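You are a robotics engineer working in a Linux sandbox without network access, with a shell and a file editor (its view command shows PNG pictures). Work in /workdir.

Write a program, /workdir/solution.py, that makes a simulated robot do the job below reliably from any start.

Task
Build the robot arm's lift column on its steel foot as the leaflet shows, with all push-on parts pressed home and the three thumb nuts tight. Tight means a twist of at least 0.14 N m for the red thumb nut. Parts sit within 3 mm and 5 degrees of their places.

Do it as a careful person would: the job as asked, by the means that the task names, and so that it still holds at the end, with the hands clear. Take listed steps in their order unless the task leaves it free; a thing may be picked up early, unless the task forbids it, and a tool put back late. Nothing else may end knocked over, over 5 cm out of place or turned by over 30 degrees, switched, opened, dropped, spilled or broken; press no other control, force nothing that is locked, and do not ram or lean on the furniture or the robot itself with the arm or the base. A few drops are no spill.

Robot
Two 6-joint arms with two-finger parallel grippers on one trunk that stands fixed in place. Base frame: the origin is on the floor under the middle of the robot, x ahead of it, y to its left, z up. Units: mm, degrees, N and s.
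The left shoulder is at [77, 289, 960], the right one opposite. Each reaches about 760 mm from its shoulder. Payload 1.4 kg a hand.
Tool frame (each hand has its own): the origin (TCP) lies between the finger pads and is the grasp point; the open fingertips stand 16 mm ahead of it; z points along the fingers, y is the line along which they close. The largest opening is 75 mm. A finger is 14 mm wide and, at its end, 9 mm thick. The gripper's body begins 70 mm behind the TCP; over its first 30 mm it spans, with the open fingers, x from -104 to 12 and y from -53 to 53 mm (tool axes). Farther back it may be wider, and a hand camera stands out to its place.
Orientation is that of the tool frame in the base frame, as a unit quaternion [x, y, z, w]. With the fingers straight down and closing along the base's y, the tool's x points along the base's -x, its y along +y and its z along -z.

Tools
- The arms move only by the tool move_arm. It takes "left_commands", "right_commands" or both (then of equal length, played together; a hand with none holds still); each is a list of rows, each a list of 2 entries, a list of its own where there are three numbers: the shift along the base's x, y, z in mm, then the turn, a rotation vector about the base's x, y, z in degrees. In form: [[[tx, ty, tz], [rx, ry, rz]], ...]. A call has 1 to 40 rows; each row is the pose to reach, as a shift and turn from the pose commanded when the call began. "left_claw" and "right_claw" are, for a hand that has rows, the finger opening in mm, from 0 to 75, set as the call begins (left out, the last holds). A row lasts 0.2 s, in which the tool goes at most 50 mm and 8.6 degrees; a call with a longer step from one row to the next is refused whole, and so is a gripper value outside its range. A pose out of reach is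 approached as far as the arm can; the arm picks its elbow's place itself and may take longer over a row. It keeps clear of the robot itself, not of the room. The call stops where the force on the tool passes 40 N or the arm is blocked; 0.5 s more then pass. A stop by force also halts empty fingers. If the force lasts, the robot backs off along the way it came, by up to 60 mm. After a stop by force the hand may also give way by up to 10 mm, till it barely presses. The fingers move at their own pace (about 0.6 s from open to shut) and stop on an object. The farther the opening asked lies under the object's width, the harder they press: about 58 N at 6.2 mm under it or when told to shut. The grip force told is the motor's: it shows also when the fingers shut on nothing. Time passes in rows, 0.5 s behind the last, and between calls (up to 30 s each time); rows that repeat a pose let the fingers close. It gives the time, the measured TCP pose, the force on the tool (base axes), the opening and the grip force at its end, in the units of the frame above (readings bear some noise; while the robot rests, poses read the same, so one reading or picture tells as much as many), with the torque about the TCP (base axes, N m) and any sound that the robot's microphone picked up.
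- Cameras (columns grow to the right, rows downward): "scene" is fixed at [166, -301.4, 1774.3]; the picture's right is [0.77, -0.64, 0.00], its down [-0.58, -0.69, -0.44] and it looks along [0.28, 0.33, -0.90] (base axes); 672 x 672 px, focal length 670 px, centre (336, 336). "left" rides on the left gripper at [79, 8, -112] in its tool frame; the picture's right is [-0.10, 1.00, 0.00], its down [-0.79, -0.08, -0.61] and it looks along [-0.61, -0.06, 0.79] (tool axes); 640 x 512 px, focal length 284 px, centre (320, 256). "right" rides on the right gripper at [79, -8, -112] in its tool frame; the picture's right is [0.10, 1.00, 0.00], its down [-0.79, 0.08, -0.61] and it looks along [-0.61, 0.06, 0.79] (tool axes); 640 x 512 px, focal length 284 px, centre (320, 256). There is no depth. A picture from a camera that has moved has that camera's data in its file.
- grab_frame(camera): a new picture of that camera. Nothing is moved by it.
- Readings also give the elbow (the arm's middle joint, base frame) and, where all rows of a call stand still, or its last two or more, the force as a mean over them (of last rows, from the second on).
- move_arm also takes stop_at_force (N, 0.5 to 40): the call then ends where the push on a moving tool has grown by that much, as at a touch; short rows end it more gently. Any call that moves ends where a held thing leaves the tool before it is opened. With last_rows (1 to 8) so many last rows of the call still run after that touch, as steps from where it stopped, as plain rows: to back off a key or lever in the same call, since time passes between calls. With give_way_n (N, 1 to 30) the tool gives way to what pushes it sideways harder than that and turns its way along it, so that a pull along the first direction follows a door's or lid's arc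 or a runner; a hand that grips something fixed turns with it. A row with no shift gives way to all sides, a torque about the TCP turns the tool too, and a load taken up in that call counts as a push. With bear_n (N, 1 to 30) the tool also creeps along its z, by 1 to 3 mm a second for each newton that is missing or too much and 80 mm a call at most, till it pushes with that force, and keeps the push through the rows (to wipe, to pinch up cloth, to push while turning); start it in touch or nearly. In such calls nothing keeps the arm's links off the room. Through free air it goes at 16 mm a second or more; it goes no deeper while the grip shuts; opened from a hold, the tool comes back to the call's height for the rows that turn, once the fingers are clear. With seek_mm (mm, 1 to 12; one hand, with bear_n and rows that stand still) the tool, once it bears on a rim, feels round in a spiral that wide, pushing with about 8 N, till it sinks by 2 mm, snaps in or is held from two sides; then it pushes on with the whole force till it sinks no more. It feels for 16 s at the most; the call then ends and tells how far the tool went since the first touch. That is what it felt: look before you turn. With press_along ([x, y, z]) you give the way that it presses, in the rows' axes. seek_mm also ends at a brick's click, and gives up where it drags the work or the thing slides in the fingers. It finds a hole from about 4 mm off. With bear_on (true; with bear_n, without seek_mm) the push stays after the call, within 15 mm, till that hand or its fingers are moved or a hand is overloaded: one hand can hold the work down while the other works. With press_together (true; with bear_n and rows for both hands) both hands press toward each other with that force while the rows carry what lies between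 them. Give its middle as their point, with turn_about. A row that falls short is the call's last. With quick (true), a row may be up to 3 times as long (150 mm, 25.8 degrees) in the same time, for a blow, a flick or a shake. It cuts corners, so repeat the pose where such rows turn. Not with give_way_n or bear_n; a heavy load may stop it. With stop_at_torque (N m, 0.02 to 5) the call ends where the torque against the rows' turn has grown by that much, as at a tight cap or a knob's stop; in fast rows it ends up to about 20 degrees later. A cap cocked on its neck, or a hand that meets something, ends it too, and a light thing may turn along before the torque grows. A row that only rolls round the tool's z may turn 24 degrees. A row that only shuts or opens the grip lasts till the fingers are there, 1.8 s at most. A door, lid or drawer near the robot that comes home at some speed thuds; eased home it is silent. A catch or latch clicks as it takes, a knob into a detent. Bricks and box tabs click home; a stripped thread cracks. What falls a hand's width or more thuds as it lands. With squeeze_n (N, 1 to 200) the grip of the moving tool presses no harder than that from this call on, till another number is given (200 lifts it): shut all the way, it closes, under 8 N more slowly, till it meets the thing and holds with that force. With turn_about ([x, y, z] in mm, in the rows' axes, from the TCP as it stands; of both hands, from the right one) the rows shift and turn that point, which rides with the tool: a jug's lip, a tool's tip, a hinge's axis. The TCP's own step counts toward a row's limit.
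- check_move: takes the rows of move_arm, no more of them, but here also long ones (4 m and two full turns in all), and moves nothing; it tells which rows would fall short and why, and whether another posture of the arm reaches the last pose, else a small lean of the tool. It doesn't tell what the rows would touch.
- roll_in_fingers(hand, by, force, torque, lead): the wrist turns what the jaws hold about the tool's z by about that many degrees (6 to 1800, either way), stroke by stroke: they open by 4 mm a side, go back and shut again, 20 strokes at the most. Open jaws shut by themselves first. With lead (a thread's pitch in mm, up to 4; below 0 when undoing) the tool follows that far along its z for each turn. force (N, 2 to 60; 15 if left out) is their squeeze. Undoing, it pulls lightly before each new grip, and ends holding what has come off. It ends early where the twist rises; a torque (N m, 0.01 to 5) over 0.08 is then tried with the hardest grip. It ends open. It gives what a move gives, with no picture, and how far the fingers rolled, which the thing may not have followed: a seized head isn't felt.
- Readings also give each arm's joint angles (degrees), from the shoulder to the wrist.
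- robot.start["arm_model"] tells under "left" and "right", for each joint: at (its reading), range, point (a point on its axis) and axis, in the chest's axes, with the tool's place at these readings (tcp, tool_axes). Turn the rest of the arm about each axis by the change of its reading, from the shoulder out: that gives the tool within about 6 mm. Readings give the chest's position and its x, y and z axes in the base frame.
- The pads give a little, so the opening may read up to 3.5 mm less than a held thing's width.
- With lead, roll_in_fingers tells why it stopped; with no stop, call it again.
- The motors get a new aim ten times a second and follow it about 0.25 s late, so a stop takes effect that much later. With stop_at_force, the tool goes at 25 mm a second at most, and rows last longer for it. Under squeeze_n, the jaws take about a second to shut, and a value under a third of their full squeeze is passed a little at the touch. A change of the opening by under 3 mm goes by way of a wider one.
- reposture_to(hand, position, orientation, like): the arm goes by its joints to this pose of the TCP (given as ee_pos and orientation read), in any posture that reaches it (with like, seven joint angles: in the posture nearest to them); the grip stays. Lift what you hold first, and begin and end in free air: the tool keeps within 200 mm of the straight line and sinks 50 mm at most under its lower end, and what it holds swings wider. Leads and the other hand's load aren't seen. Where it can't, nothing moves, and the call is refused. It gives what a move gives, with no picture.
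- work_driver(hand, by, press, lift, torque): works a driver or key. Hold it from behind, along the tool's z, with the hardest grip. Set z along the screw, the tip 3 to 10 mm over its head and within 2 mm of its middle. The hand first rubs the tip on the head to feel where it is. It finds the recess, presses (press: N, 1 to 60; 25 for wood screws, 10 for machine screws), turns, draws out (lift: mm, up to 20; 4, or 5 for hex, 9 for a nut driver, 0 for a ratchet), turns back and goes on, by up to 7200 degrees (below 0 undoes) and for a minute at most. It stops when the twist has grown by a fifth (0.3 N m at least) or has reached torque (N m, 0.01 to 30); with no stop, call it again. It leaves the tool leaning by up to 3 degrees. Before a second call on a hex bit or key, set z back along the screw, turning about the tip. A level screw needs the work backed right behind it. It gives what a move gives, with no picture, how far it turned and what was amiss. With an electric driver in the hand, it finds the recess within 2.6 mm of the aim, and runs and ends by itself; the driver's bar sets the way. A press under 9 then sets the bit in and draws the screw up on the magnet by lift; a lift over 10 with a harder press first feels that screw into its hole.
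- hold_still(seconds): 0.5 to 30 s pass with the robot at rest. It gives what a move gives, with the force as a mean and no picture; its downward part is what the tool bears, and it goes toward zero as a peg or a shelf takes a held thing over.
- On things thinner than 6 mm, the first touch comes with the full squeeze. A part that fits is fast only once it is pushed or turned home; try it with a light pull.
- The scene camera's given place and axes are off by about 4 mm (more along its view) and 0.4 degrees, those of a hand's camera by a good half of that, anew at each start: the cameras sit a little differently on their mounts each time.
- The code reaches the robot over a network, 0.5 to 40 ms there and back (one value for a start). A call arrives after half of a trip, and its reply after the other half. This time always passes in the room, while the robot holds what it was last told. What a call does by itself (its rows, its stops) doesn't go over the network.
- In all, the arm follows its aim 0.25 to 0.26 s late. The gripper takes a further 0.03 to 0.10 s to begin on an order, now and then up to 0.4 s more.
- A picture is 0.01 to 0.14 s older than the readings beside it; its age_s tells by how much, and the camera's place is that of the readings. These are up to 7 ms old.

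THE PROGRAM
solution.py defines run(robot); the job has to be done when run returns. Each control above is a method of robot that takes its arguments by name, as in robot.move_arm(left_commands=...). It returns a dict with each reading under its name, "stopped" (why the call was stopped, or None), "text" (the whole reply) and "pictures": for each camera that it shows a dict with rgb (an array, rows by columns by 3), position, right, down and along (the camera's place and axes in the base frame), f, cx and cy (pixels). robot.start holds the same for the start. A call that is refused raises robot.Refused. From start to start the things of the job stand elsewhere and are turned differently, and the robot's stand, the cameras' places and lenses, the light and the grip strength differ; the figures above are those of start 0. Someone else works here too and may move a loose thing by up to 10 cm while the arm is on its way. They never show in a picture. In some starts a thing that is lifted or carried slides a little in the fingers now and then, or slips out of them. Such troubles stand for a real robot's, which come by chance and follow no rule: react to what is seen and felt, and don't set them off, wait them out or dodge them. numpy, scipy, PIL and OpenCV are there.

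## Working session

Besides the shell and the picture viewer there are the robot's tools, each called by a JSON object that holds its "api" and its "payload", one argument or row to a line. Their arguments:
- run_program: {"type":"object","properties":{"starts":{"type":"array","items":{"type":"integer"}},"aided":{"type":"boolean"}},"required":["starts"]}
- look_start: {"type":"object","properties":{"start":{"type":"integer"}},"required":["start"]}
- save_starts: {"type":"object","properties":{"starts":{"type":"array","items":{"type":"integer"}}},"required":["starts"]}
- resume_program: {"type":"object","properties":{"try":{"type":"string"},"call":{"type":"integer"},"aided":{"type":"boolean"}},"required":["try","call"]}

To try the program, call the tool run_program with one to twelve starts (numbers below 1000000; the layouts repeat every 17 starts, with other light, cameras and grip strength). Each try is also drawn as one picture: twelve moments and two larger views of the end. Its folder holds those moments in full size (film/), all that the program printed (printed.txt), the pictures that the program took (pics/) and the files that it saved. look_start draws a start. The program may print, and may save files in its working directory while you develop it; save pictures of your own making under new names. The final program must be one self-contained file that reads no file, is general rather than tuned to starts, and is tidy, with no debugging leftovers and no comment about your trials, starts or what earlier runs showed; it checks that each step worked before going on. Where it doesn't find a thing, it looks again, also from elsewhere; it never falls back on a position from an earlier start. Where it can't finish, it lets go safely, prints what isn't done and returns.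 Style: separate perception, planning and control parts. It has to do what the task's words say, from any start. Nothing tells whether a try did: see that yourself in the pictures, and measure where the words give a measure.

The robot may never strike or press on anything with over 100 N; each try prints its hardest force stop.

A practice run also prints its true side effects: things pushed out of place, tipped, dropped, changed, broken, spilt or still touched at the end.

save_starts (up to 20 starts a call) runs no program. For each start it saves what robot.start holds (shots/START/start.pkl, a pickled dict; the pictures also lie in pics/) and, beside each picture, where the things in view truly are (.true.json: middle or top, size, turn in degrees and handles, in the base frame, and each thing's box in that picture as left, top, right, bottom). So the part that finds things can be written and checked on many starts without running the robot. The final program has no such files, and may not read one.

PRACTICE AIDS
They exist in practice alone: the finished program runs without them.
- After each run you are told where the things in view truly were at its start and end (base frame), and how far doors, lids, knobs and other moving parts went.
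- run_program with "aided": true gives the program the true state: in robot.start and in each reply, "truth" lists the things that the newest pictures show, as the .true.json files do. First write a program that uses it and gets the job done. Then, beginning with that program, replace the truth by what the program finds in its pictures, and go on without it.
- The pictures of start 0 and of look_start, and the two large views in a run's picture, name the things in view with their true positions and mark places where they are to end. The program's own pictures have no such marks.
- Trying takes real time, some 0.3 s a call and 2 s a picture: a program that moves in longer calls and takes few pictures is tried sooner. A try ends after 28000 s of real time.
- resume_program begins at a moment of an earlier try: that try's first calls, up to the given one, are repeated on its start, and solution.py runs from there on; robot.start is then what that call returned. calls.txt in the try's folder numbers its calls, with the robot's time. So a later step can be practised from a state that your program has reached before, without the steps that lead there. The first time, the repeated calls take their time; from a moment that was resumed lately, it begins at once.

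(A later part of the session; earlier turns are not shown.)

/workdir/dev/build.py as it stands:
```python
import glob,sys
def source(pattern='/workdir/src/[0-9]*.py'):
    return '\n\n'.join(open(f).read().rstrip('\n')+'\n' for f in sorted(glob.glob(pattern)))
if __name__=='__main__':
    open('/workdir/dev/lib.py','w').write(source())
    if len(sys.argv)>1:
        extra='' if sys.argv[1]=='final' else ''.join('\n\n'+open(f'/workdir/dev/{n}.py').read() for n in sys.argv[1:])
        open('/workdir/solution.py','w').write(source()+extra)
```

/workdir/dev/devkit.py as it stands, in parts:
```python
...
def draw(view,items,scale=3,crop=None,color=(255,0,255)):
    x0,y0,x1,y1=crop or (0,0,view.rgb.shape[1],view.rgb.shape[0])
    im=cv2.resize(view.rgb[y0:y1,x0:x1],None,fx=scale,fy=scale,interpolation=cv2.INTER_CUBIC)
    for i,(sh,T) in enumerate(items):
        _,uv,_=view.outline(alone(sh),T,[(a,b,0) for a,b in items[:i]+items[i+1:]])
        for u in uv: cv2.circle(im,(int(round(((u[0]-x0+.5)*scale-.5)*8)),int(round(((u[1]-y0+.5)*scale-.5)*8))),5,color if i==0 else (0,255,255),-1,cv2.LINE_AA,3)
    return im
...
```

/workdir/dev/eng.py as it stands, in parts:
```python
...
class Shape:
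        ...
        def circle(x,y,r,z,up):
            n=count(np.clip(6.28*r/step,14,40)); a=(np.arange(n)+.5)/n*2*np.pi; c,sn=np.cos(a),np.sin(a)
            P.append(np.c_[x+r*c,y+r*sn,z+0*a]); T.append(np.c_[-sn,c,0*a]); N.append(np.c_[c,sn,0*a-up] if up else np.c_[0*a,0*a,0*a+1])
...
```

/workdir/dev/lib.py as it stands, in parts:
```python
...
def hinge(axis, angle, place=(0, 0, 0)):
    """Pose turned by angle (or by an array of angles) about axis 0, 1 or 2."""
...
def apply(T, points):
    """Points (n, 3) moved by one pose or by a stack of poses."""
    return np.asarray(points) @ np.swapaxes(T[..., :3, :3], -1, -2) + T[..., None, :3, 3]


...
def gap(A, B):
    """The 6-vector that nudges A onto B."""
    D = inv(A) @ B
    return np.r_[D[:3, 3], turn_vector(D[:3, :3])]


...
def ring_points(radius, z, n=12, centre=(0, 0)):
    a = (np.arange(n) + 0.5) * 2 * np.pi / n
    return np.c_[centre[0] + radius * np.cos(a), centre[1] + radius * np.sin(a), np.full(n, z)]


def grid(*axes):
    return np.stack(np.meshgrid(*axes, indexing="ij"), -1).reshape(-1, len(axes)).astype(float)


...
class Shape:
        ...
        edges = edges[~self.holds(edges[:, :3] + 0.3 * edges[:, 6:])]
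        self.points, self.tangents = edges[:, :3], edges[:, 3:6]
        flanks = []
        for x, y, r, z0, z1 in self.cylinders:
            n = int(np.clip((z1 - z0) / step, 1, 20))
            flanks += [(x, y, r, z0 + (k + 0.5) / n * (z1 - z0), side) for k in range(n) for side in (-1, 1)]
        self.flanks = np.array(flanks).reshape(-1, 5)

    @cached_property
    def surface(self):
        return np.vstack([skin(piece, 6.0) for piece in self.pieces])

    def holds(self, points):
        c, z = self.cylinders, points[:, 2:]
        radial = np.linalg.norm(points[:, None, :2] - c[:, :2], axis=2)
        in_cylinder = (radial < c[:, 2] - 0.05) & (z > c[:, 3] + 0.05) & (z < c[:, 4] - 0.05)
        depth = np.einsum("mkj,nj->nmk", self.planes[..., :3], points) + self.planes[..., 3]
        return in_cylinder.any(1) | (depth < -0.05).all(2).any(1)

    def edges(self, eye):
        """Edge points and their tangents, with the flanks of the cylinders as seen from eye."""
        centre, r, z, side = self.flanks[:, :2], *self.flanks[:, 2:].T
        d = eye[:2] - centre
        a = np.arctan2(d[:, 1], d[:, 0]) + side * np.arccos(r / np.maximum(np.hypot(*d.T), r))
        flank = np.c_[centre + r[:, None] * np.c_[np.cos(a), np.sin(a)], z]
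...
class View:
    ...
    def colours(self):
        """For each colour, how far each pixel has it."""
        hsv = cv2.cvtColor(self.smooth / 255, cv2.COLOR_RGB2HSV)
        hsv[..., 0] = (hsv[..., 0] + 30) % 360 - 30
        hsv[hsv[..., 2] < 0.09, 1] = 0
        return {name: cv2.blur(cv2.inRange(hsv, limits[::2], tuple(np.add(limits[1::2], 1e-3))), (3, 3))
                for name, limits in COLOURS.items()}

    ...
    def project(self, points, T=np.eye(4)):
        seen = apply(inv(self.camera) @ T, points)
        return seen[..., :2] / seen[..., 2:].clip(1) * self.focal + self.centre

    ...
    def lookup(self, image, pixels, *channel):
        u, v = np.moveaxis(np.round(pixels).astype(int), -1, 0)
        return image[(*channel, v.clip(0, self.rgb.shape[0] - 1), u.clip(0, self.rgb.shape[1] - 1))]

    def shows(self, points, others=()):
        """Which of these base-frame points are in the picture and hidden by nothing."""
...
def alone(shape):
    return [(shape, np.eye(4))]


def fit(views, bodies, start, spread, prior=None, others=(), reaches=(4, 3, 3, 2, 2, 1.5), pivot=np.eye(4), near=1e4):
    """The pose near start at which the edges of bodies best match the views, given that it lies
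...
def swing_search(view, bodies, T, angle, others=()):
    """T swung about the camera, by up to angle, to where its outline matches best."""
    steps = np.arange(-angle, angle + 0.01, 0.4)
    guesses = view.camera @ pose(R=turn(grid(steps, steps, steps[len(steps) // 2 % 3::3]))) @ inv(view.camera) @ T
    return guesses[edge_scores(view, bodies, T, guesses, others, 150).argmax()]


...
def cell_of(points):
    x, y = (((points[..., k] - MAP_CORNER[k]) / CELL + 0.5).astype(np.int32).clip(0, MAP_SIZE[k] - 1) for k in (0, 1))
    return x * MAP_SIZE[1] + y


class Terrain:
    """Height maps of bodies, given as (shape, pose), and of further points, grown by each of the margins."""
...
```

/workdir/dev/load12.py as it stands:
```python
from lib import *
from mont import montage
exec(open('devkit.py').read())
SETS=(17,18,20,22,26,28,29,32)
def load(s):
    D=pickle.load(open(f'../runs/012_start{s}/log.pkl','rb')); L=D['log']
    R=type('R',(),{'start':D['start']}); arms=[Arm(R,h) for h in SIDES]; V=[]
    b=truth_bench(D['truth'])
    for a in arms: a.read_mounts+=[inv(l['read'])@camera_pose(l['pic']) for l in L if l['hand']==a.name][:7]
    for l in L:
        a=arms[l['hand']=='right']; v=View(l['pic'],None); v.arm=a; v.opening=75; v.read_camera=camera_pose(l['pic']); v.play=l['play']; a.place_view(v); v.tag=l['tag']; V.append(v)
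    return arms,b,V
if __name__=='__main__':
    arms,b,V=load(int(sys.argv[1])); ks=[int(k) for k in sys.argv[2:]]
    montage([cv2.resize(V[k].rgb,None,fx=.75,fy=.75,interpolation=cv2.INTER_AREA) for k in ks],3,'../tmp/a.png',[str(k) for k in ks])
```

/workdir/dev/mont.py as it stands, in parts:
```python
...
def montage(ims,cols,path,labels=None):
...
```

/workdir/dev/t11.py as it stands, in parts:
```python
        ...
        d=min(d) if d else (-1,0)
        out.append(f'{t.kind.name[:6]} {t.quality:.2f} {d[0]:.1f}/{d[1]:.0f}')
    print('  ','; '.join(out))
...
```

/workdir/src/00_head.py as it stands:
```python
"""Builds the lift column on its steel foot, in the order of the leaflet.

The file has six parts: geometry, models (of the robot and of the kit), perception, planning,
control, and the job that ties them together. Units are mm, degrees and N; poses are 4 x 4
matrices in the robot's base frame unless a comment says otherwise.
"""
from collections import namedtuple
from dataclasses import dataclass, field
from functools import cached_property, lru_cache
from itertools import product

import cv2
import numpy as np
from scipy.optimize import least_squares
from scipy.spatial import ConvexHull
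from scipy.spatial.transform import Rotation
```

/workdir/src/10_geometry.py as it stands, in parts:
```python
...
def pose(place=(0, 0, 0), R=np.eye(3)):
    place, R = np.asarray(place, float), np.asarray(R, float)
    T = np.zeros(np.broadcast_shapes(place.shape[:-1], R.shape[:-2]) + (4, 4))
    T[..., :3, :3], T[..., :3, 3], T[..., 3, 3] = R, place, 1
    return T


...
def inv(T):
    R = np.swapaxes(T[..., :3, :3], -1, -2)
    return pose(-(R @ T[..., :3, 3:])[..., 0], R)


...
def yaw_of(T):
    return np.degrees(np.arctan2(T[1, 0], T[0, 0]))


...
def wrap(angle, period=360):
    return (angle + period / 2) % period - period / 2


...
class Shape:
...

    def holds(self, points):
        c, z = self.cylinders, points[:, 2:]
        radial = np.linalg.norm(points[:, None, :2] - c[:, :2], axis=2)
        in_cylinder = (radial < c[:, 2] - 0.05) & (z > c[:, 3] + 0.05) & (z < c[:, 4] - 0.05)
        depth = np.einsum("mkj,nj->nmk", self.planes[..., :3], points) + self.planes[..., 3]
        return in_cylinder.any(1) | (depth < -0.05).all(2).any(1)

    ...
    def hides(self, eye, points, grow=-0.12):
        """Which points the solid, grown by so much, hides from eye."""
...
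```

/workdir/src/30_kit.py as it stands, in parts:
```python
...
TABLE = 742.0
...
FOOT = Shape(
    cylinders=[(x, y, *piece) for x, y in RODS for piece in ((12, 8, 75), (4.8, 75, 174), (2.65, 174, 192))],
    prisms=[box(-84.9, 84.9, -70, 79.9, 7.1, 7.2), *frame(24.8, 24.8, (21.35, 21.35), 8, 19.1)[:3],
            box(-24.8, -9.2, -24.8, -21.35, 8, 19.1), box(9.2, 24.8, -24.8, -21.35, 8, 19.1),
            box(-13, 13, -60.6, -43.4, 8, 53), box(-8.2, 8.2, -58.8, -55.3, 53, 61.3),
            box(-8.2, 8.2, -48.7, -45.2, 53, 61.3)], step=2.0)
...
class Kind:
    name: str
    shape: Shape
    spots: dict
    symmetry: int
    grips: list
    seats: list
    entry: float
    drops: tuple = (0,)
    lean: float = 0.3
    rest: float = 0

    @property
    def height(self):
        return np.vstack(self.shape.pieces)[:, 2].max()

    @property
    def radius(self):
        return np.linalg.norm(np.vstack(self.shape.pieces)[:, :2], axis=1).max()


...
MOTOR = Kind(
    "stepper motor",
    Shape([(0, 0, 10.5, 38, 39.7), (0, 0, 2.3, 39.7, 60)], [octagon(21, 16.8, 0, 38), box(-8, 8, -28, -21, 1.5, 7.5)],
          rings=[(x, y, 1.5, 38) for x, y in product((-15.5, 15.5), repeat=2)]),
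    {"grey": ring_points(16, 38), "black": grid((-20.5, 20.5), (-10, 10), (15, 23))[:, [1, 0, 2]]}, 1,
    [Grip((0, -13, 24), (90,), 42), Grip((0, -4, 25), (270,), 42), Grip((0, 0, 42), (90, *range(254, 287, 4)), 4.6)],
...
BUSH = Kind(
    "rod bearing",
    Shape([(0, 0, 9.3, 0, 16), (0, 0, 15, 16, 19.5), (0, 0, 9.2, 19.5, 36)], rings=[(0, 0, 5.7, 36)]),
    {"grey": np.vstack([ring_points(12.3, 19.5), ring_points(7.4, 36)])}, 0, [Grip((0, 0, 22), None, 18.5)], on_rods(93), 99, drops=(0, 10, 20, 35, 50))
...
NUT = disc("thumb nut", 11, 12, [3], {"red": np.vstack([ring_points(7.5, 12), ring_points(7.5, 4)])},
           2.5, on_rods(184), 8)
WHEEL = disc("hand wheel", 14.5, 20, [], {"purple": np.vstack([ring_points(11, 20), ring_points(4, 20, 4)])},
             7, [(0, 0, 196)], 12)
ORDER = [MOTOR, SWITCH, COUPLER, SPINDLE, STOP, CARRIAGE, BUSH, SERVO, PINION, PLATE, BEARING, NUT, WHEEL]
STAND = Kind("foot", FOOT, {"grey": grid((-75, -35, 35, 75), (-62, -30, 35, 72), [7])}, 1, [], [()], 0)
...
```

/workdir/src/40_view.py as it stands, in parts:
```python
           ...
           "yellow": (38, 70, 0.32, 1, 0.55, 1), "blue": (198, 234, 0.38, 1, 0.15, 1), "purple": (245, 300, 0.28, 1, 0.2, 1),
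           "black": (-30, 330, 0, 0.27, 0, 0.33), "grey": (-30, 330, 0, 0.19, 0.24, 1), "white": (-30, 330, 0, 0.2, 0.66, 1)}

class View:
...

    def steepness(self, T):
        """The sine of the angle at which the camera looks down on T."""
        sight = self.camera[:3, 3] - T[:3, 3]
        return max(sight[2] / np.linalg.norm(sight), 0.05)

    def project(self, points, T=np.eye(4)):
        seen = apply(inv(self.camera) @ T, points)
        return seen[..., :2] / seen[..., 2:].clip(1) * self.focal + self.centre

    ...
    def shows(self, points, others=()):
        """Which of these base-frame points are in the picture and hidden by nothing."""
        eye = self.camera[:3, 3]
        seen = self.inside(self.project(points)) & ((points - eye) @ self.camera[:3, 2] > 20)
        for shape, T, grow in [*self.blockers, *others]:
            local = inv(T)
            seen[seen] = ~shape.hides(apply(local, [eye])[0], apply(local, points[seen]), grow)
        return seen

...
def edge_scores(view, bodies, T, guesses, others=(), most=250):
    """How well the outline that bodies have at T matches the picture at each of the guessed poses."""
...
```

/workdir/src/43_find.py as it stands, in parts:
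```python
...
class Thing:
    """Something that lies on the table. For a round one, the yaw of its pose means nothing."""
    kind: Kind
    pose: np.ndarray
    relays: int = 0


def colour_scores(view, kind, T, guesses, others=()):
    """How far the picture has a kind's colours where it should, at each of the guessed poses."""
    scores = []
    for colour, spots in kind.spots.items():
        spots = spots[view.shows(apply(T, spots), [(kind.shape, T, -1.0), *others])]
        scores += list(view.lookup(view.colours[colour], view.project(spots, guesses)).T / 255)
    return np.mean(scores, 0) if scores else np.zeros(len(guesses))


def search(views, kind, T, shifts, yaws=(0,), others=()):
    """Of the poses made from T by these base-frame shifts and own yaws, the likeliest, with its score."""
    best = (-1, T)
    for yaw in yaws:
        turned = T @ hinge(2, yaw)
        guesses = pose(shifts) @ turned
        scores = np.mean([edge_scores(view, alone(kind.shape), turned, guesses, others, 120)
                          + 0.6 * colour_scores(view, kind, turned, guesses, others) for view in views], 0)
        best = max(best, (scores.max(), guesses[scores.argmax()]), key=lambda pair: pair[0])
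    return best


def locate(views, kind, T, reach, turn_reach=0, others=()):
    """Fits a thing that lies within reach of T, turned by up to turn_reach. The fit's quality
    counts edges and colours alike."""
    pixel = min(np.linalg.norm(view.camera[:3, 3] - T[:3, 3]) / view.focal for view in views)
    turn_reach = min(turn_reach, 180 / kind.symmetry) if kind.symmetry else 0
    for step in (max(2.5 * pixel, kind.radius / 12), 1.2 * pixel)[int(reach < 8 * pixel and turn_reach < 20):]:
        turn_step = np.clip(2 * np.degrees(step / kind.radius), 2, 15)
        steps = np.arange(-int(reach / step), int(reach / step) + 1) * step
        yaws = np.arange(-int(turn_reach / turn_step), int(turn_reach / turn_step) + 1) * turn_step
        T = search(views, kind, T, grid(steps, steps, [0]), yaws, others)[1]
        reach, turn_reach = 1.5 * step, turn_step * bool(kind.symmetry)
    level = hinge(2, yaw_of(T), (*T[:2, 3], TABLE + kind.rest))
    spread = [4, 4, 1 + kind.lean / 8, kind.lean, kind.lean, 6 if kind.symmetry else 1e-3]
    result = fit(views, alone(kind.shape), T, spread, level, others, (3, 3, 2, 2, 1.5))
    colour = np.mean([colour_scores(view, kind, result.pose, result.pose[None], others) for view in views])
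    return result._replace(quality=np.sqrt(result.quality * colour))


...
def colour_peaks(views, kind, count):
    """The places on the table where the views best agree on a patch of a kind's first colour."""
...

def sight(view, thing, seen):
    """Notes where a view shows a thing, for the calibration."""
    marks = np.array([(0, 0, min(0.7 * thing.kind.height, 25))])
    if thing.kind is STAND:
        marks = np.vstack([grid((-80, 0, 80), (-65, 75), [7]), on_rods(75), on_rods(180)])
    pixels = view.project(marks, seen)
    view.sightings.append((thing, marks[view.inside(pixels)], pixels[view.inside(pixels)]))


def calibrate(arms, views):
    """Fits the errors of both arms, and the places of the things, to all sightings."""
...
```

View /workdir/tmp/a.png

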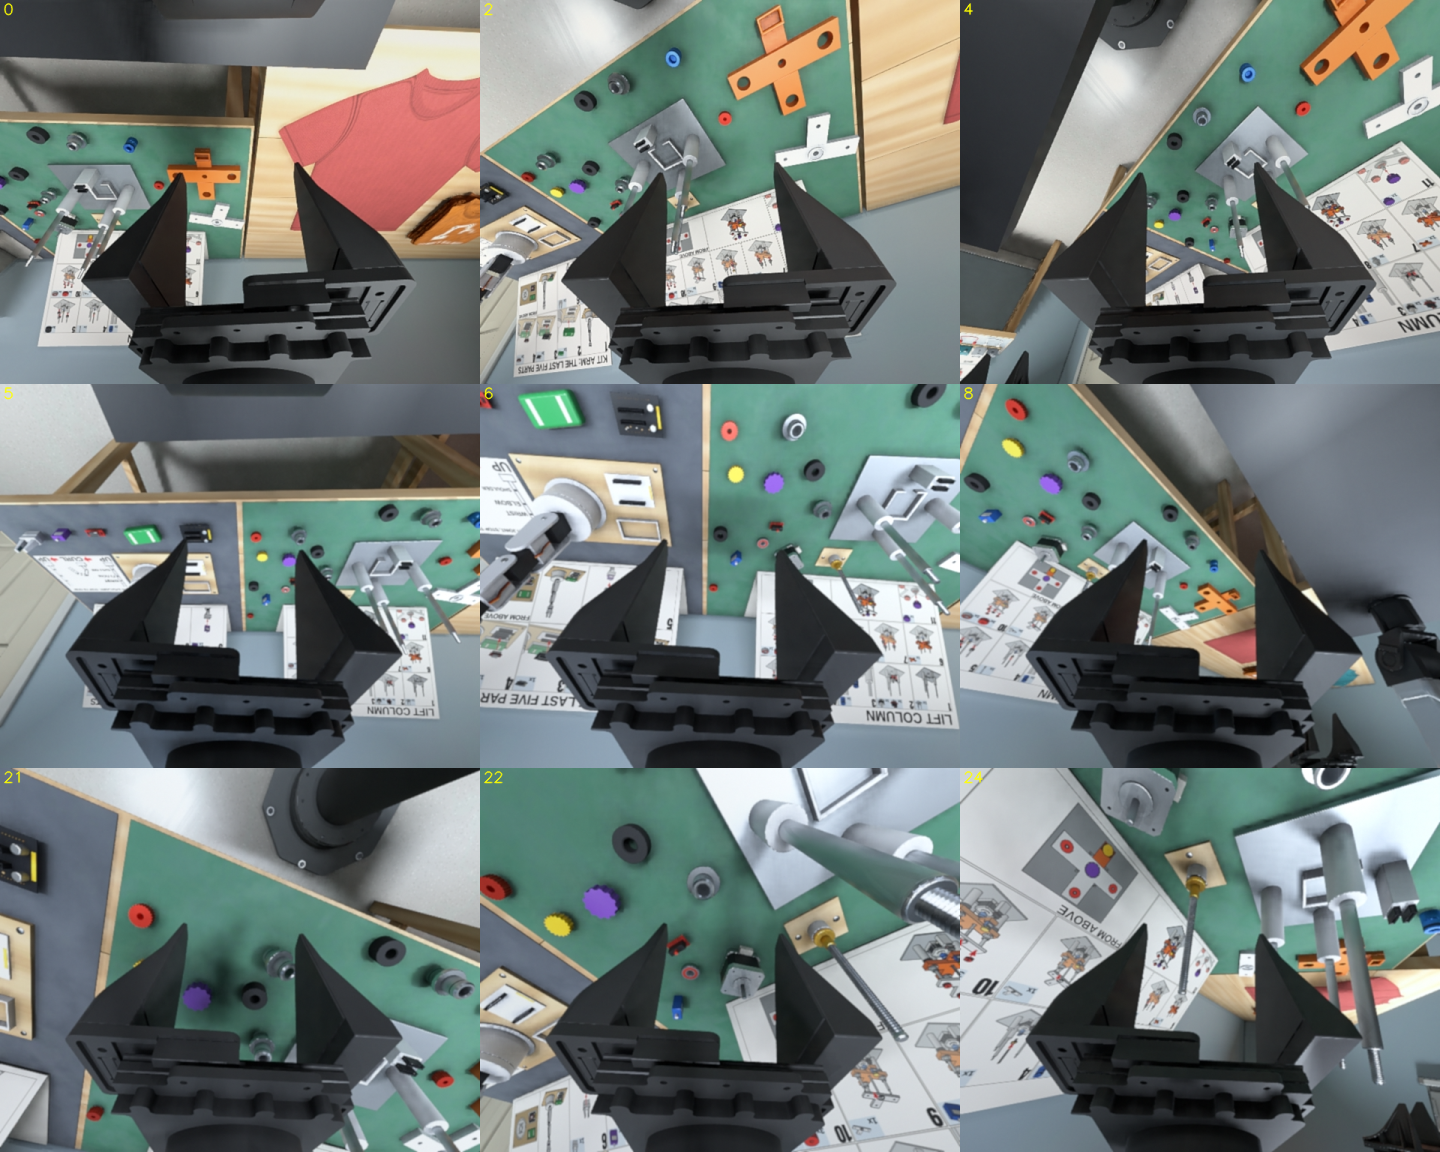

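```bash
cd /workdir; python - <<'EOF'
p='src/30_kit.py'; s=open(p).read()
s=s.replace('''    @property
    def height(self):''','''    @cached_property
    def halo(self):
        """Points on the table just round it."""
        ways = ring_points(1, 0, 16)
        corners = np.vstack(self.shape.pieces) * [1, 1, 0]
        return corners[(ways @ corners.T).argmax(1)] + ways * (5 + self.radius / 15)

    @property
    def height(self):''')
open(p,'w').write(s)
p='src/43_find.py'; s=open(p).read()
a=s.index('def colour_scores'); b=s.index('def search')
s=s[:a]+'''def colour_scores(view, kind, T, guesses, others=()):
    """How far the picture has a kind's colours on it and not round it, at each of the guessed poses."""
    def shares(colour, spots):
        spots = spots[view.shows(apply(T, spots), [(kind.shape, T, -1.0), *others])]
        return view.lookup(view.colours[colour], view.project(spots, guesses)) / 255

    on, around = np.hstack([shares(*item) for item in kind.spots.items()]), shares(next(iter(kind.spots)), kind.halo)
    return on.sum(1) / max(on.shape[1], 1) - 0.6 * around.sum(1) / max(around.shape[1], 4)


'''+s[b:]
s=s.replace("np.sqrt(result.quality * colour))","np.sqrt(result.quality * max(colour, 0)))")
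s=s.replace('''def sight(''','''def match_foot(view, T, angle):
    """Fits the foot in a view whose pose may be off by so many degrees."""
    start = swing_search(view, alone(FOOT), T, angle)
    return fit([view], alone(FOOT), start, [30, 30, 30, 10, 10, 10], reaches=(8, 6, 6, 4, 4, 3, 3, 2, 2, 1.5))


def spot_foot(view):
    """The best fit of the foot anywhere in a view."""
    fits = []
    for T in colour_peaks([view], STAND, 3):
        steps = np.arange(-48, 49, 6)
        score, T = search([view], STAND, T, grid(steps, steps, [0]), np.arange(0, 180, 6))
        if score > 0.4:
            fits += [match_foot(view, T @ hinge(2, yaw), 2) for yaw in (0, 90, 180, 270)]
    return max(fits, key=lambda result: result.quality * (result.edges > 200), default=None)


def sight(''')
open(p,'w').write(s)
EOF
cd dev; python build.py; cat > t13.py <<'EOF'
from load12 import *
for s in map(int,sys.argv[1:]):
    arms,b,V=load(s); out=[]; t0=time.time()
    for v in V[:10]:
        f=spot_foot(v); g=match_foot(v,b.foot,6)
        out.append(('-' if f is None else f'{f.quality:.2f}/{f.edges}/{np.linalg.norm(gap(g.pose,f.pose)[:3]):.0f},{gap(b.foot,f.pose)[5]:.0f}')+f' [{g.quality:.2f}]')
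    print(s,round(time.time()-t0),' '.join(out))
EOF
(python t13.py 17 18 20 22 > ../tmp/o1.txt &  python t13.py 26 28 29 32 > ../tmp/o2.txt; wait); cat ../tmp/o1.txt ../tmp/o2.txt
```

```text
17 50 0.66/1026/0,-2 [0.66] 0.69/1059/0,-2 [0.69] 0.69/1041/0,-2 [0.69] 0.19/1012/297,163 [0.62] 0.20/1026/335,-154 [0.66] 0.61/1046/0,2 [0.61] 0.68/973/0,2 [0.68] 0.68/1035/0,2 [0.68] 0.24/992/285,-177 [0.64] 0.18/749/456,-96 [0.69]
18 53 0.60/968/0,-3 [0.59] 0.69/315/0,-3 [0.69] 0.67/1163/0,-3 [0.67] 0.64/988/0,-3 [0.64] 0.67/1192/0,-3 [0.68] 0.77/1022/0,3 [0.77] 0.77/440/0,3 [0.77] 0.74/1192/0,3 [0.74] 0.74/1038/0,3 [0.74] 0.76/1212/0,3 [0.76]
20 54 0.76/1081/0,-2 [0.76] 0.30/944/636,-44 [0.87] 0.81/1038/0,-1 [0.81] 0.75/1191/0,-1 [0.75] 0.82/1215/0,-2 [0.82] 0.84/631/0,-1 [0.84] 0.27/918/593,-113 [1.00] 0.81/1081/0,-1 [0.80] 0.85/927/0,-1 [0.85] 0.83/1025/0,-1 [0.83]
22 50 0.73/819/0,-0 [0.73] 0.84/317/0,-0 [0.84] 0.76/1119/0,0 [0.77] 0.78/876/0,0 [0.78] 0.77/1027/0,-0 [0.77] 0.64/1019/0,-1 [0.64] 0.72/934/0,-1 [0.71] 0.69/1183/0,-2 [0.69] 0.69/976/0,-1 [0.69] 0.68/1172/0,-1 [0.67]
26 48 0.77/762/0,1 [0.77] 0.51/1038/1,0 [0.79] 0.75/1213/0,2 [0.75] 0.82/1131/0,1 [0.82] 0.72/1074/0,1 [0.79] 0.70/245/0,1 [0.70] 0.19/989/484,-179 [0.96] 0.71/1082/0,1 [0.71] 0.55/716/0,1 [0.55] 0.31/601/21,-16 [0.75]
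28 52 0.75/1059/0,-1 [0.75] 0.83/549/0,-1 [0.83] 0.81/1137/0,-1 [0.82] 0.80/977/0,-1 [0.80] 0.84/1162/0,-1 [0.84] 0.83/871/0,1 [0.83] 0.28/587/748,-95 [0.82] 0.79/1180/0,1 [0.79] 0.84/978/0,1 [0.84] 0.83/1077/0,1 [0.84]
29 56 0.68/1020/0,-1 [0.68] 0.73/959/0,-1 [0.73] 0.73/1205/0,-1 [0.73] 0.72/993/0,-1 [0.72] 0.74/1170/0,-1 [0.74] 0.75/800/0,-2 [0.75] 0.24/955/295,69 [0.82] 0.77/1124/0,-2 [0.77] 0.78/845/0,-2 [0.78] 0.78/954/0,-2 [0.78]
32 49 0.66/1030/0,0 [0.66] 0.67/1045/0,0 [0.67] 0.70/1066/0,1 [0.70] 0.18/968/361,144 [0.63] 0.68/945/0,1 [0.69] 0.76/1087/0,2 [0.76] 0.79/1035/0,2 [0.79] 0.82/976/0,2 [0.82] 0.26/931/339,168 [0.77] 0.82/782/0,2 [0.82]
```

```bash
cd /workdir; python - <<'EOF'
p='src/00_head.py'; s=open(p).read()
s=s.replace("from scipy.optimize import least_squares","from scipy.optimize import linear_sum_assignment")
open(p,'w').write(s)
p='src/10_geometry.py'; s=open(p).read()
s=s.replace('''    def holds(self, points):''','''    @cached_property
    def ball(self):
        """The middle and the radius of a ball round it."""
        corners = np.vstack(self.pieces)
        middle = (corners.min(0) + corners.max(0)) / 2
        return middle, np.linalg.norm(corners - middle, axis=1).max() + 2

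    def holds(self, points):''')
open(p,'w').write(s)
p='src/40_view.py'; s=open(p).read()
s=s.replace('''        for shape, T, grow in [*self.blockers, *others]:
            local = inv(T)
            seen[seen] = ~shape.hides(apply(local, [eye])[0], apply(local, points[seen]), grow)
        return seen''','''        rays = points - eye
        lengths = np.linalg.norm(rays, axis=1)
        for shape, T, grow in [*self.blockers, *others]:
            middle, radius = shape.ball
            middle = T[:3, :3] @ middle + T[:3, 3] - eye
            along = np.minimum(rays @ middle / lengths, lengths)
            near = seen & (middle @ middle - 2 * along * (rays @ middle) / lengths + along ** 2 < radius ** 2)
            if near.any():
                seen[near] = ~shape.hides((eye - T[:3, 3]) @ T[:3, :3], (points[near] - T[:3, 3]) @ T[:3, :3], grow)
        return seen''')
s=s.replace('''"white": (-30, 330, 0, 0.2, 0.66, 1)}''','''"white": (-30, 330, 0, 0.2, 0.66, 1),
           "green": (100, 180, 0.13, 1, 0.1, 1)}''')
open(p,'w').write(s)
p='src/43_find.py'; s=open(p).read()
a=s.index('def locate'); b=s.index('def match_foot')
s=s[:a]+'''def locate(view, kind, T, reach, turn_reach=0, others=()):
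    """Fits a thing that lies within reach of T, turned by up to turn_reach. The fit's quality
    counts edges and colours alike."""
    pixel = np.linalg.norm(view.camera[:3, 3] - T[:3, 3]) / view.focal
    turn_reach = min(turn_reach, 180 / kind.symmetry) if kind.symmetry else 0
    for step in (max(2.5 * pixel, kind.radius / 12), 1.2 * pixel)[int(reach < 12 * pixel and turn_reach < 20):]:
        turn_step = np.clip(2 * np.degrees(step / kind.radius), 2, 15)
        steps = np.arange(-int(reach / step), int(reach / step) + 1) * step
        yaws = np.arange(-int(turn_reach / turn_step), int(turn_reach / turn_step) + 1) * turn_step
        T = search(view, kind, T, grid(steps, steps, [0]), yaws, others)[1]
        reach, turn_reach = 1.5 * step, turn_step * bool(kind.symmetry)
    level = hinge(2, yaw_of(T), (*T[:2, 3], TABLE + kind.rest))
    spread = [4, 4, 0.5 + kind.lean / 8, kind.lean, kind.lean, 6 if kind.symmetry else 1e-3]
    result = fit([view], alone(kind.shape), T, spread, level, others, (3, 2, 2, 1.5))
    colour = colour_scores(view, kind, result.pose, result.pose[None], others)[0]
    return result._replace(quality=np.sqrt(result.quality * max(colour, 0)))


def showing(views, kind, T, others=()):
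    """The views that show most of a thing, the best first."""
    points = apply(T, kind.shape.points[::len(kind.shape.points) // 30 + 1])
    views = [view for view in views if view.shows(points, others).mean() > 0.75]
    return sorted(views, key=lambda view: view.coarseness(T))


SWEEP_CORNER, SWEEP_SIZE, SWEEP_CELL = np.array([140, -520]), (330, 520), 2.0


def top_down(views, colour, height):
    """A map of how far the views agree on a colour at this height above the table."""
    plane = np.array([[0, SWEEP_CELL, SWEEP_CORNER[0]], [SWEEP_CELL, 0, SWEEP_CORNER[1]], [0, 0, TABLE + height], [0, 0, 1]])
    total, cover = np.zeros((2, *SWEEP_SIZE), np.float32)
    for view in views:
        lens = np.array([[view.focal, 0, view.centre[0]], [0, view.focal, view.centre[1]], [0, 0, 1]])
        mapping = lens @ inv(view.camera)[:3] @ plane
        depth = mapping[2, 0] * np.arange(SWEEP_SIZE[1]) + mapping[2, 1] * np.arange(SWEEP_SIZE[0])[:, None] + mapping[2, 2]
        has, clear = (cv2.warpPerspective(image, mapping, SWEEP_SIZE[::-1], flags=cv2.INTER_LINEAR | cv2.WARP_INVERSE_MAP)
                      for image in (view.colours[colour], view.clear))
        weight = clear / 255 * (depth > 30) * (300 / depth.clip(200)) ** 3
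        total += weight * has / 255
        cover += weight
    return total / (cover + 0.1)


def colour_peaks(views, kind, count, allowed=1):
    """The places on the table where the views best agree on a patch of a kind's first colour."""
    colour, spots = next(iter(kind.spots.items()))
    share = top_down(views, colour, kind.rest + spots[:, 2].max())
    size = np.linalg.norm(spots[:, :2], axis=1).mean() / SWEEP_CELL
    heat = (cv2.GaussianBlur(share, (0, 0), 0.7 * size) - cv2.GaussianBlur(share, (0, 0), 1.8 * size)) * allowed
    cells = np.argwhere((heat == cv2.dilate(heat, np.ones((13, 13)))) & (heat > 0.02))
    cells = cells[np.argsort(-heat[tuple(cells.T)])[:count]]
    return [pose([*(SWEEP_CORNER + cell * SWEEP_CELL), TABLE + kind.rest]) for cell in cells]


def recognise(views, kind, T, others):
    """A thing of this kind near T, as the views that show it best have it; or None."""
    thing, qualities, reach, turn_reach = Thing(kind, T), [], 8 + kind.radius / 3, 180
    for view in showing(views, kind, T, others)[:3]:
        result = locate(view, kind, thing.pose, reach, turn_reach, others)
        qualities.append(result.quality)
        if result.quality > LIKELY:
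            if not thing.seen:
                thing.pose, reach, turn_reach = result.pose, 10, 8
            thing.seen.append((view, result.pose))
        elif len(qualities) > len(thing.seen) + 1 or not thing.seen and result.quality < LIKELY - 0.15:
            break
    if not thing.seen:
        return None
    thing.quality = np.mean(sorted(qualities + [LIKELY])[-2:])
    return thing


def detect(views, wanted, known):
    """Finds things on the table, given how many of each kind are wanted and the bodies that are known."""
    others, finds = [(shape, T, 1.0) for shape, T in known], []
    mat = cv2.dilate(cv2.blur(top_down(views, "green", 0), (25, 25)), np.ones((61, 61))) > 0.6
    cells = grid(*map(np.arange, SWEEP_SIZE)) * SWEEP_CELL + SWEEP_CORNER
    allowed = np.where(mat, 1, 0.3) * (Terrain(known).levels[2][cell_of(cells)] < TABLE + 5).reshape(SWEEP_SIZE)
    for kind, count in wanted.items():
        for T in colour_peaks(views, kind, count + 5, allowed):
            if sum(thing.quality > SURE and thing.kind is kind for thing in finds) < count:
                finds += filter(None, [recognise(views, kind, T, others)])
    finds.sort(key=lambda thing: -thing.quality)
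    places = np.array([thing.pose[:2, 3] for thing in finds]).reshape(-1, 2)
    slots = [kind for kind, count in wanted.items() for _ in range(count)]
    merit, choice = np.zeros((len(slots), len(finds))), {}
    for thing, place in zip(finds, places):
        first = np.argmax(np.linalg.norm(places - place, axis=1) < 17)
        cell = tuple(((place - SWEEP_CORNER) / SWEEP_CELL).clip(0, np.subtract(SWEEP_SIZE, 1)).astype(int))
        for slot in (slot for slot, kind in enumerate(slots) if kind is thing.kind and (slot, first) not in choice):
            merit[slot, first], choice[slot, first] = thing.quality - LIKELY * (1 - mat[cell] / 2), thing
    detect.finds = finds
    return [choice[pair] for pair in zip(*linear_sum_assignment(merit.clip(0), maximize=True)) if merit[pair] > 0]


'''+s[b:]
s=s.replace('''    relays: int = 0
''','''    quality: float = 1
    relays: int = 0
    seen: list = field(default_factory=list)


SURE, LIKELY = 0.76, 0.45
''')
a=s.index('def search'); b=s.index('def locate')
s=s[:a]+'''def search(view, kind, T, shifts, yaws=(0,), others=()):
    """Of the poses made from T by these base-frame shifts and own yaws, the likeliest, with its score."""
    best = (-1, T)
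    for yaw in yaws:
        turned = T @ hinge(2, yaw)
        guesses = pose(shifts) @ turned
        scores = (edge_scores(view, alone(kind.shape), turned, guesses, others, 120)
                  + 0.6 * colour_scores(view, kind, turned, guesses, others))
        best = max(best, (scores.max(), guesses[scores.argmax()]), key=lambda pair: pair[0])
    return best


'''+s[b:]
s=s.replace("search([view], STAND","search(view, STAND")
open(p,'w').write(s)
p='src/40_view.py'; s=open(p).read()
a=s.index('    def steepness'); b=s.index('    def project')
s=s[:a]+'''    def coarseness(self, T):
        """About how many mm a pixel covers of something that lies at T."""
        sight = self.camera[:3, 3] - T[:3, 3]
        distance = np.linalg.norm(sight)
        return distance / self.focal / np.sqrt(max(sight[2] / distance, 0.05))

'''+s[b:]
open(p,'w').write(s)
EOF
cd dev; python build.py; cat > t14.py <<'EOF'
from load12 import *
def report(b,T,stand,finds=None):
    G=stand.pose@inv(b.foot); out=[]; tr=[(x.kind,G@x.pose) for x in b.loose]
    for t in T:
        d=[(np.linalg.norm(P[:2,3]-t.pose[:2,3]),wrap(yaw_of(P)-yaw_of(t.pose),360/max(k.symmetry,1))*bool(k.symmetry)) for k,P in tr if k is t.kind]
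        d=min(d) if d else (-1,0); other=[k.name[:6] for k,P in tr if k is not t.kind and np.linalg.norm(P[:2,3]-t.pose[:2,3])<15]
        out.append(f'{t.kind.name[:4]} {t.quality*100:.0f}'+(f' {d[0]:.0f}' if 0<=d[0]<15 else ' ?' if t.kind in (NUT,WHEEL) and not other else f' FALSE{other}{t.pose[:2,3].round()}')+(f'/{d[1]:.0f}' if abs(d[1])>4 else ''))
    print('  ',len(T),'; '.join(out))
    if finds:
        rest=[f for f in finds if all(np.linalg.norm(f.pose[:2,3]-t.pose[:2,3])>17 or t.kind is not f.kind for t in T)]
        print('   rest:','; '.join(f'{f.kind.name[:4]} {f.quality*100:.0f} {[t.kind.name[:4] for t in T if np.linalg.norm(f.pose[:2,3]-t.pose[:2,3])<17] or f.pose[:2,3].round()}' for f in rest[:5]))
    m=[(k.name,P[:2,3].round().tolist()) for k,P in tr if not any(t.kind is k and np.linalg.norm(P[:2,3]-t.pose[:2,3])<15 for t in T)]
    if m: print('   missed:',m)
def stage1(arms,b,V):
    stand=Thing(STAND,match_foot(V[2],b.foot,6).pose); stand.pose=hinge(2,yaw_of(stand.pose),(*stand.pose[:2,3],TABLE))
    for v in V:
        f=match_foot(v,stand.pose,7)
        if f.quality>.5 and f.edges>200: sight(v,stand,f.pose)
    calibrate(arms,V); return stand
if __name__=='__main__':
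  for s in map(int,sys.argv[1:]):
    arms,b,V=load(s); V=V[:10]; t0=time.time(); stand=stage1(arms,b,V); t1=time.time()
    T=detect(V,{k:len(k.seats) for k in ORDER},[(FOOT,stand.pose)]); print('start',s,sum(bool(v.sightings) for v in V),gap(b.foot,stand.pose)[[0,1,5]],round(t1-t0,1),round(time.time()-t1,1),'s')
    report(b,T,stand,detect.finds)
EOF
(python t14.py 17 18 20 22 > ../tmp/o1.txt 2>&1 &  python t14.py 26 28 29 32 > ../tmp/o2.txt 2>&1; wait); cat ../tmp/o1.txt ../tmp/o2.txt
```

```text
start 17 10 [-0.59  8.1  -0.12] 7.8 10.6 s
   19 step 62 1/6; limi 73 2; shaf 90 1; spin 61 3; bump 86 3; bump 85 2; bump 85 0; carr 90 3; rod  87 2; rod  73 3; rod  47 FALSE[][595. 323.]; serv 74 3/-5; pini 98 6; top  86 3; ball 65 2; thum 88 ?; thum 85 ?; thum 77 ?; hand 77 ?
   rest: ball 64 ['thum']; ball 61 ['thum']; ball 59 ['thum']; ball 53 ['limi']; serv 53 ['shaf']
   missed: [('rod bearing', [485.0, -119.0]), ('rod bearing', [378.0, -144.0]), ('rod bearing', [378.0, -104.0])]
start 18 9 [0.72 2.   0.07] 6.5 8.9 s
   18 step 47 FALSE[][183.  22.]/-90; limi 75 1; shaf 85 1; spin 67 4; bump 87 2; bump 87 1; bump 85 0; carr 87 1; rod  46 FALSE['steppe'][508.  84.]; rod  88 1; serv 87 0; pini 89 4; top  85 1; ball 70 2; thum 86 ?; thum 89 ?; thum 81 ?; hand 80 ?
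   rest: ball 65 ['thum']; spin 64 ['pini']; ball 63 ['thum']; serv 60 ['shaf']; step 60 ['rod ']
   missed: [('stepper motor', [508.0, 81.0]), ('rod bearing', [314.0, -306.0]), ('rod bearing', [245.0, -298.0])]
start 20 9 [ 1.03 -6.82  0.08] 6.1 9.0 s
   17 step 76 1/-91; shaf 93 1; spin 77 2; bump 95 0; bump 85 2; bump 64 1; carr 89 1; rod  81 1; rod  69 1; serv 89 1; pini 97 0; top  88 1; ball 64 FALSE[][ 178. -143.]; thum 86 FALSE['ball b'][ 435. -192.]; thum 89 ?; thum 86 ?; hand 81 ?
   rest: ball 74 ['thum']; ball 64 ['thum']; ball 63 ['thum']; bump 56 ['rod ']; shaf 54 ['serv']
   missed: [('ball bearing', [435.0, -190.0]), ('rod bearing', [191.0, -276.0]), ('limit switch', [172.0, -226.0])]
start 22 10 [-1.55  1.18  0.65] 6.3 8.7 s
   19 step 62 2; limi 76 2; shaf 85 3; spin 64 3; bump 86 4; bump 81 2; bump 65 3; carr 89 3; rod  77 0; rod  63 1; rod  53 1; serv 81 1; pini 88 1; top  90 2; ball 66 3; thum 88 3; thum 84 3; thum 84 ?; hand 81 2
   rest: ball 67 ['thum']; ball 66 ['thum']; ball 66 ['thum']; spin 53 ['pini']; ball 48 ['limi']
start 26 9 [ -4.01 -14.15   0.46] 6.6 9.7 s
   19 step 81 0/-179; limi 83 1; shaf 83 1; spin 80 2; bump 87 2; bump 85 1; bump 83 2; carr 69 1; rod  75 1; rod  68 1; rod  49 FALSE[][474. 245.]; serv 90 1; pini 85 2; top  88 1; ball 78 1; thum 86 0; thum 86 ?; thum 80 ?; hand 76 1
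   rest: ball 66 ['thum']; ball 66 ['thum']; ball 65 ['thum']; serv 56 ['shaf']; ball 49 ['limi']
   missed: [('rod bearing', [605.0, -94.0])]
start 28 10 [-2.74  0.88  0.26] 6.7 7.9 s
   19 step 83 1; limi 84 1; shaf 93 2; spin 82 1; bump 96 1; bump 95 2; bump 93 2; carr 65 1/180; rod  84 1; rod  75 0; rod  72 2; serv 88 1; pini 94 2; top  89 2; ball 79 1; thum 86 ?; thum 93 ?; thum 49 ?; hand 81 ?
   rest: ball 63 ['thum']; ball 62 ['thum']; serv 58 ['shaf']; thum 52 ['limi']; rod  50 ['step']
start 29 10 [-0.34  6.63 -0.  ] 6.6 9.6 s
   19 step 72 2/-178; limi 74 2; shaf 91 2; spin 72 3; bump 92 2; bump 91 2; bump 90 2; carr 52 1/-90; rod  89 2; rod  77 2; rod  76 3; serv 86 1/-7; pini 99 5; top  86 1; ball 75 0; thum 86 ?; thum 85 ?; thum 86 ?; hand 80 ?
   rest: ball 66 ['thum']; ball 63 ['thum']; spin 62 ['pini']; ball 61 ['thum']; serv 58 ['shaf']
start 32 10 [-4.18 -0.28  0.44] 6.5 8.9 s
   19 step 71 1; limi 62 2/5; shaf 88 1; spin 77 2; bump 90 1; bump 90 1; bump 90 1; carr 91 1; rod  87 1; rod  67 2; rod  64 7; serv 87 1; pini 100 3; top  88 1; ball 74 1; thum 86 ?; thum 86 ?; thum 85 ?; hand 81 ?
   rest: ball 67 ['thum']; ball 65 ['thum']; ball 63 ['thum']; serv 58 ['shaf']; ball 51 ['limi']
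```

```bash
cd /workdir/dev; cat > t15.py <<'EOF'
from t14 import *
ims=[]
for s in (17,18,20):
    arms,b,V=load(s); V=V[:10]; stand=stage1(arms,b,V)
    m=np.dstack([top_down(V,'grey',20),top_down(V,'green',0),top_down(V,'white',0)]); im=(m*255).astype(np.uint8)[::-1,::-1].copy()
    G=stand.pose@inv(b.foot)
    for t in b.loose:
        if t.kind in (BUSH,MOTOR):
            c=((G@t.pose)[:2,3]-SWEEP_CORNER)/2; cv2.circle(im,(int(519-c[1]),int(329-c[0])),12,(255,255,0),1)
    ims.append(im)
    cr=[]
    for t in b.loose:
        if t.kind in (BUSH,MOTOR) and len(cr)<4:
            for v in showing(V,t.kind,G@t.pose,[(FOOT,stand.pose,1)])[:2]: cr.append(draw(v,[],2.6,around(v,(G@t.pose)[:3,3]+[0,0,15],25)))
    cr=(cr+[cr[0]*0]*8)[:8]; cr=[]
    for t in [t for t in b.loose if t.kind in (BUSH,MOTOR)][:4]:
        vs=showing(V,t.kind,G@t.pose,[(FOOT,stand.pose,1)])[:2]
        cr.append(np.vstack([draw(v,[],2.6,around(v,(G@t.pose)[:3,3]+[0,0,15],25)) for v in (vs*2)[:2]]) if vs else np.zeros((260,130,3),np.uint8))
    ims.append(np.hstack(cr))
montage(ims,2,'../tmp/a.png')
EOF
python t15.py
```

```text
(no output)
```

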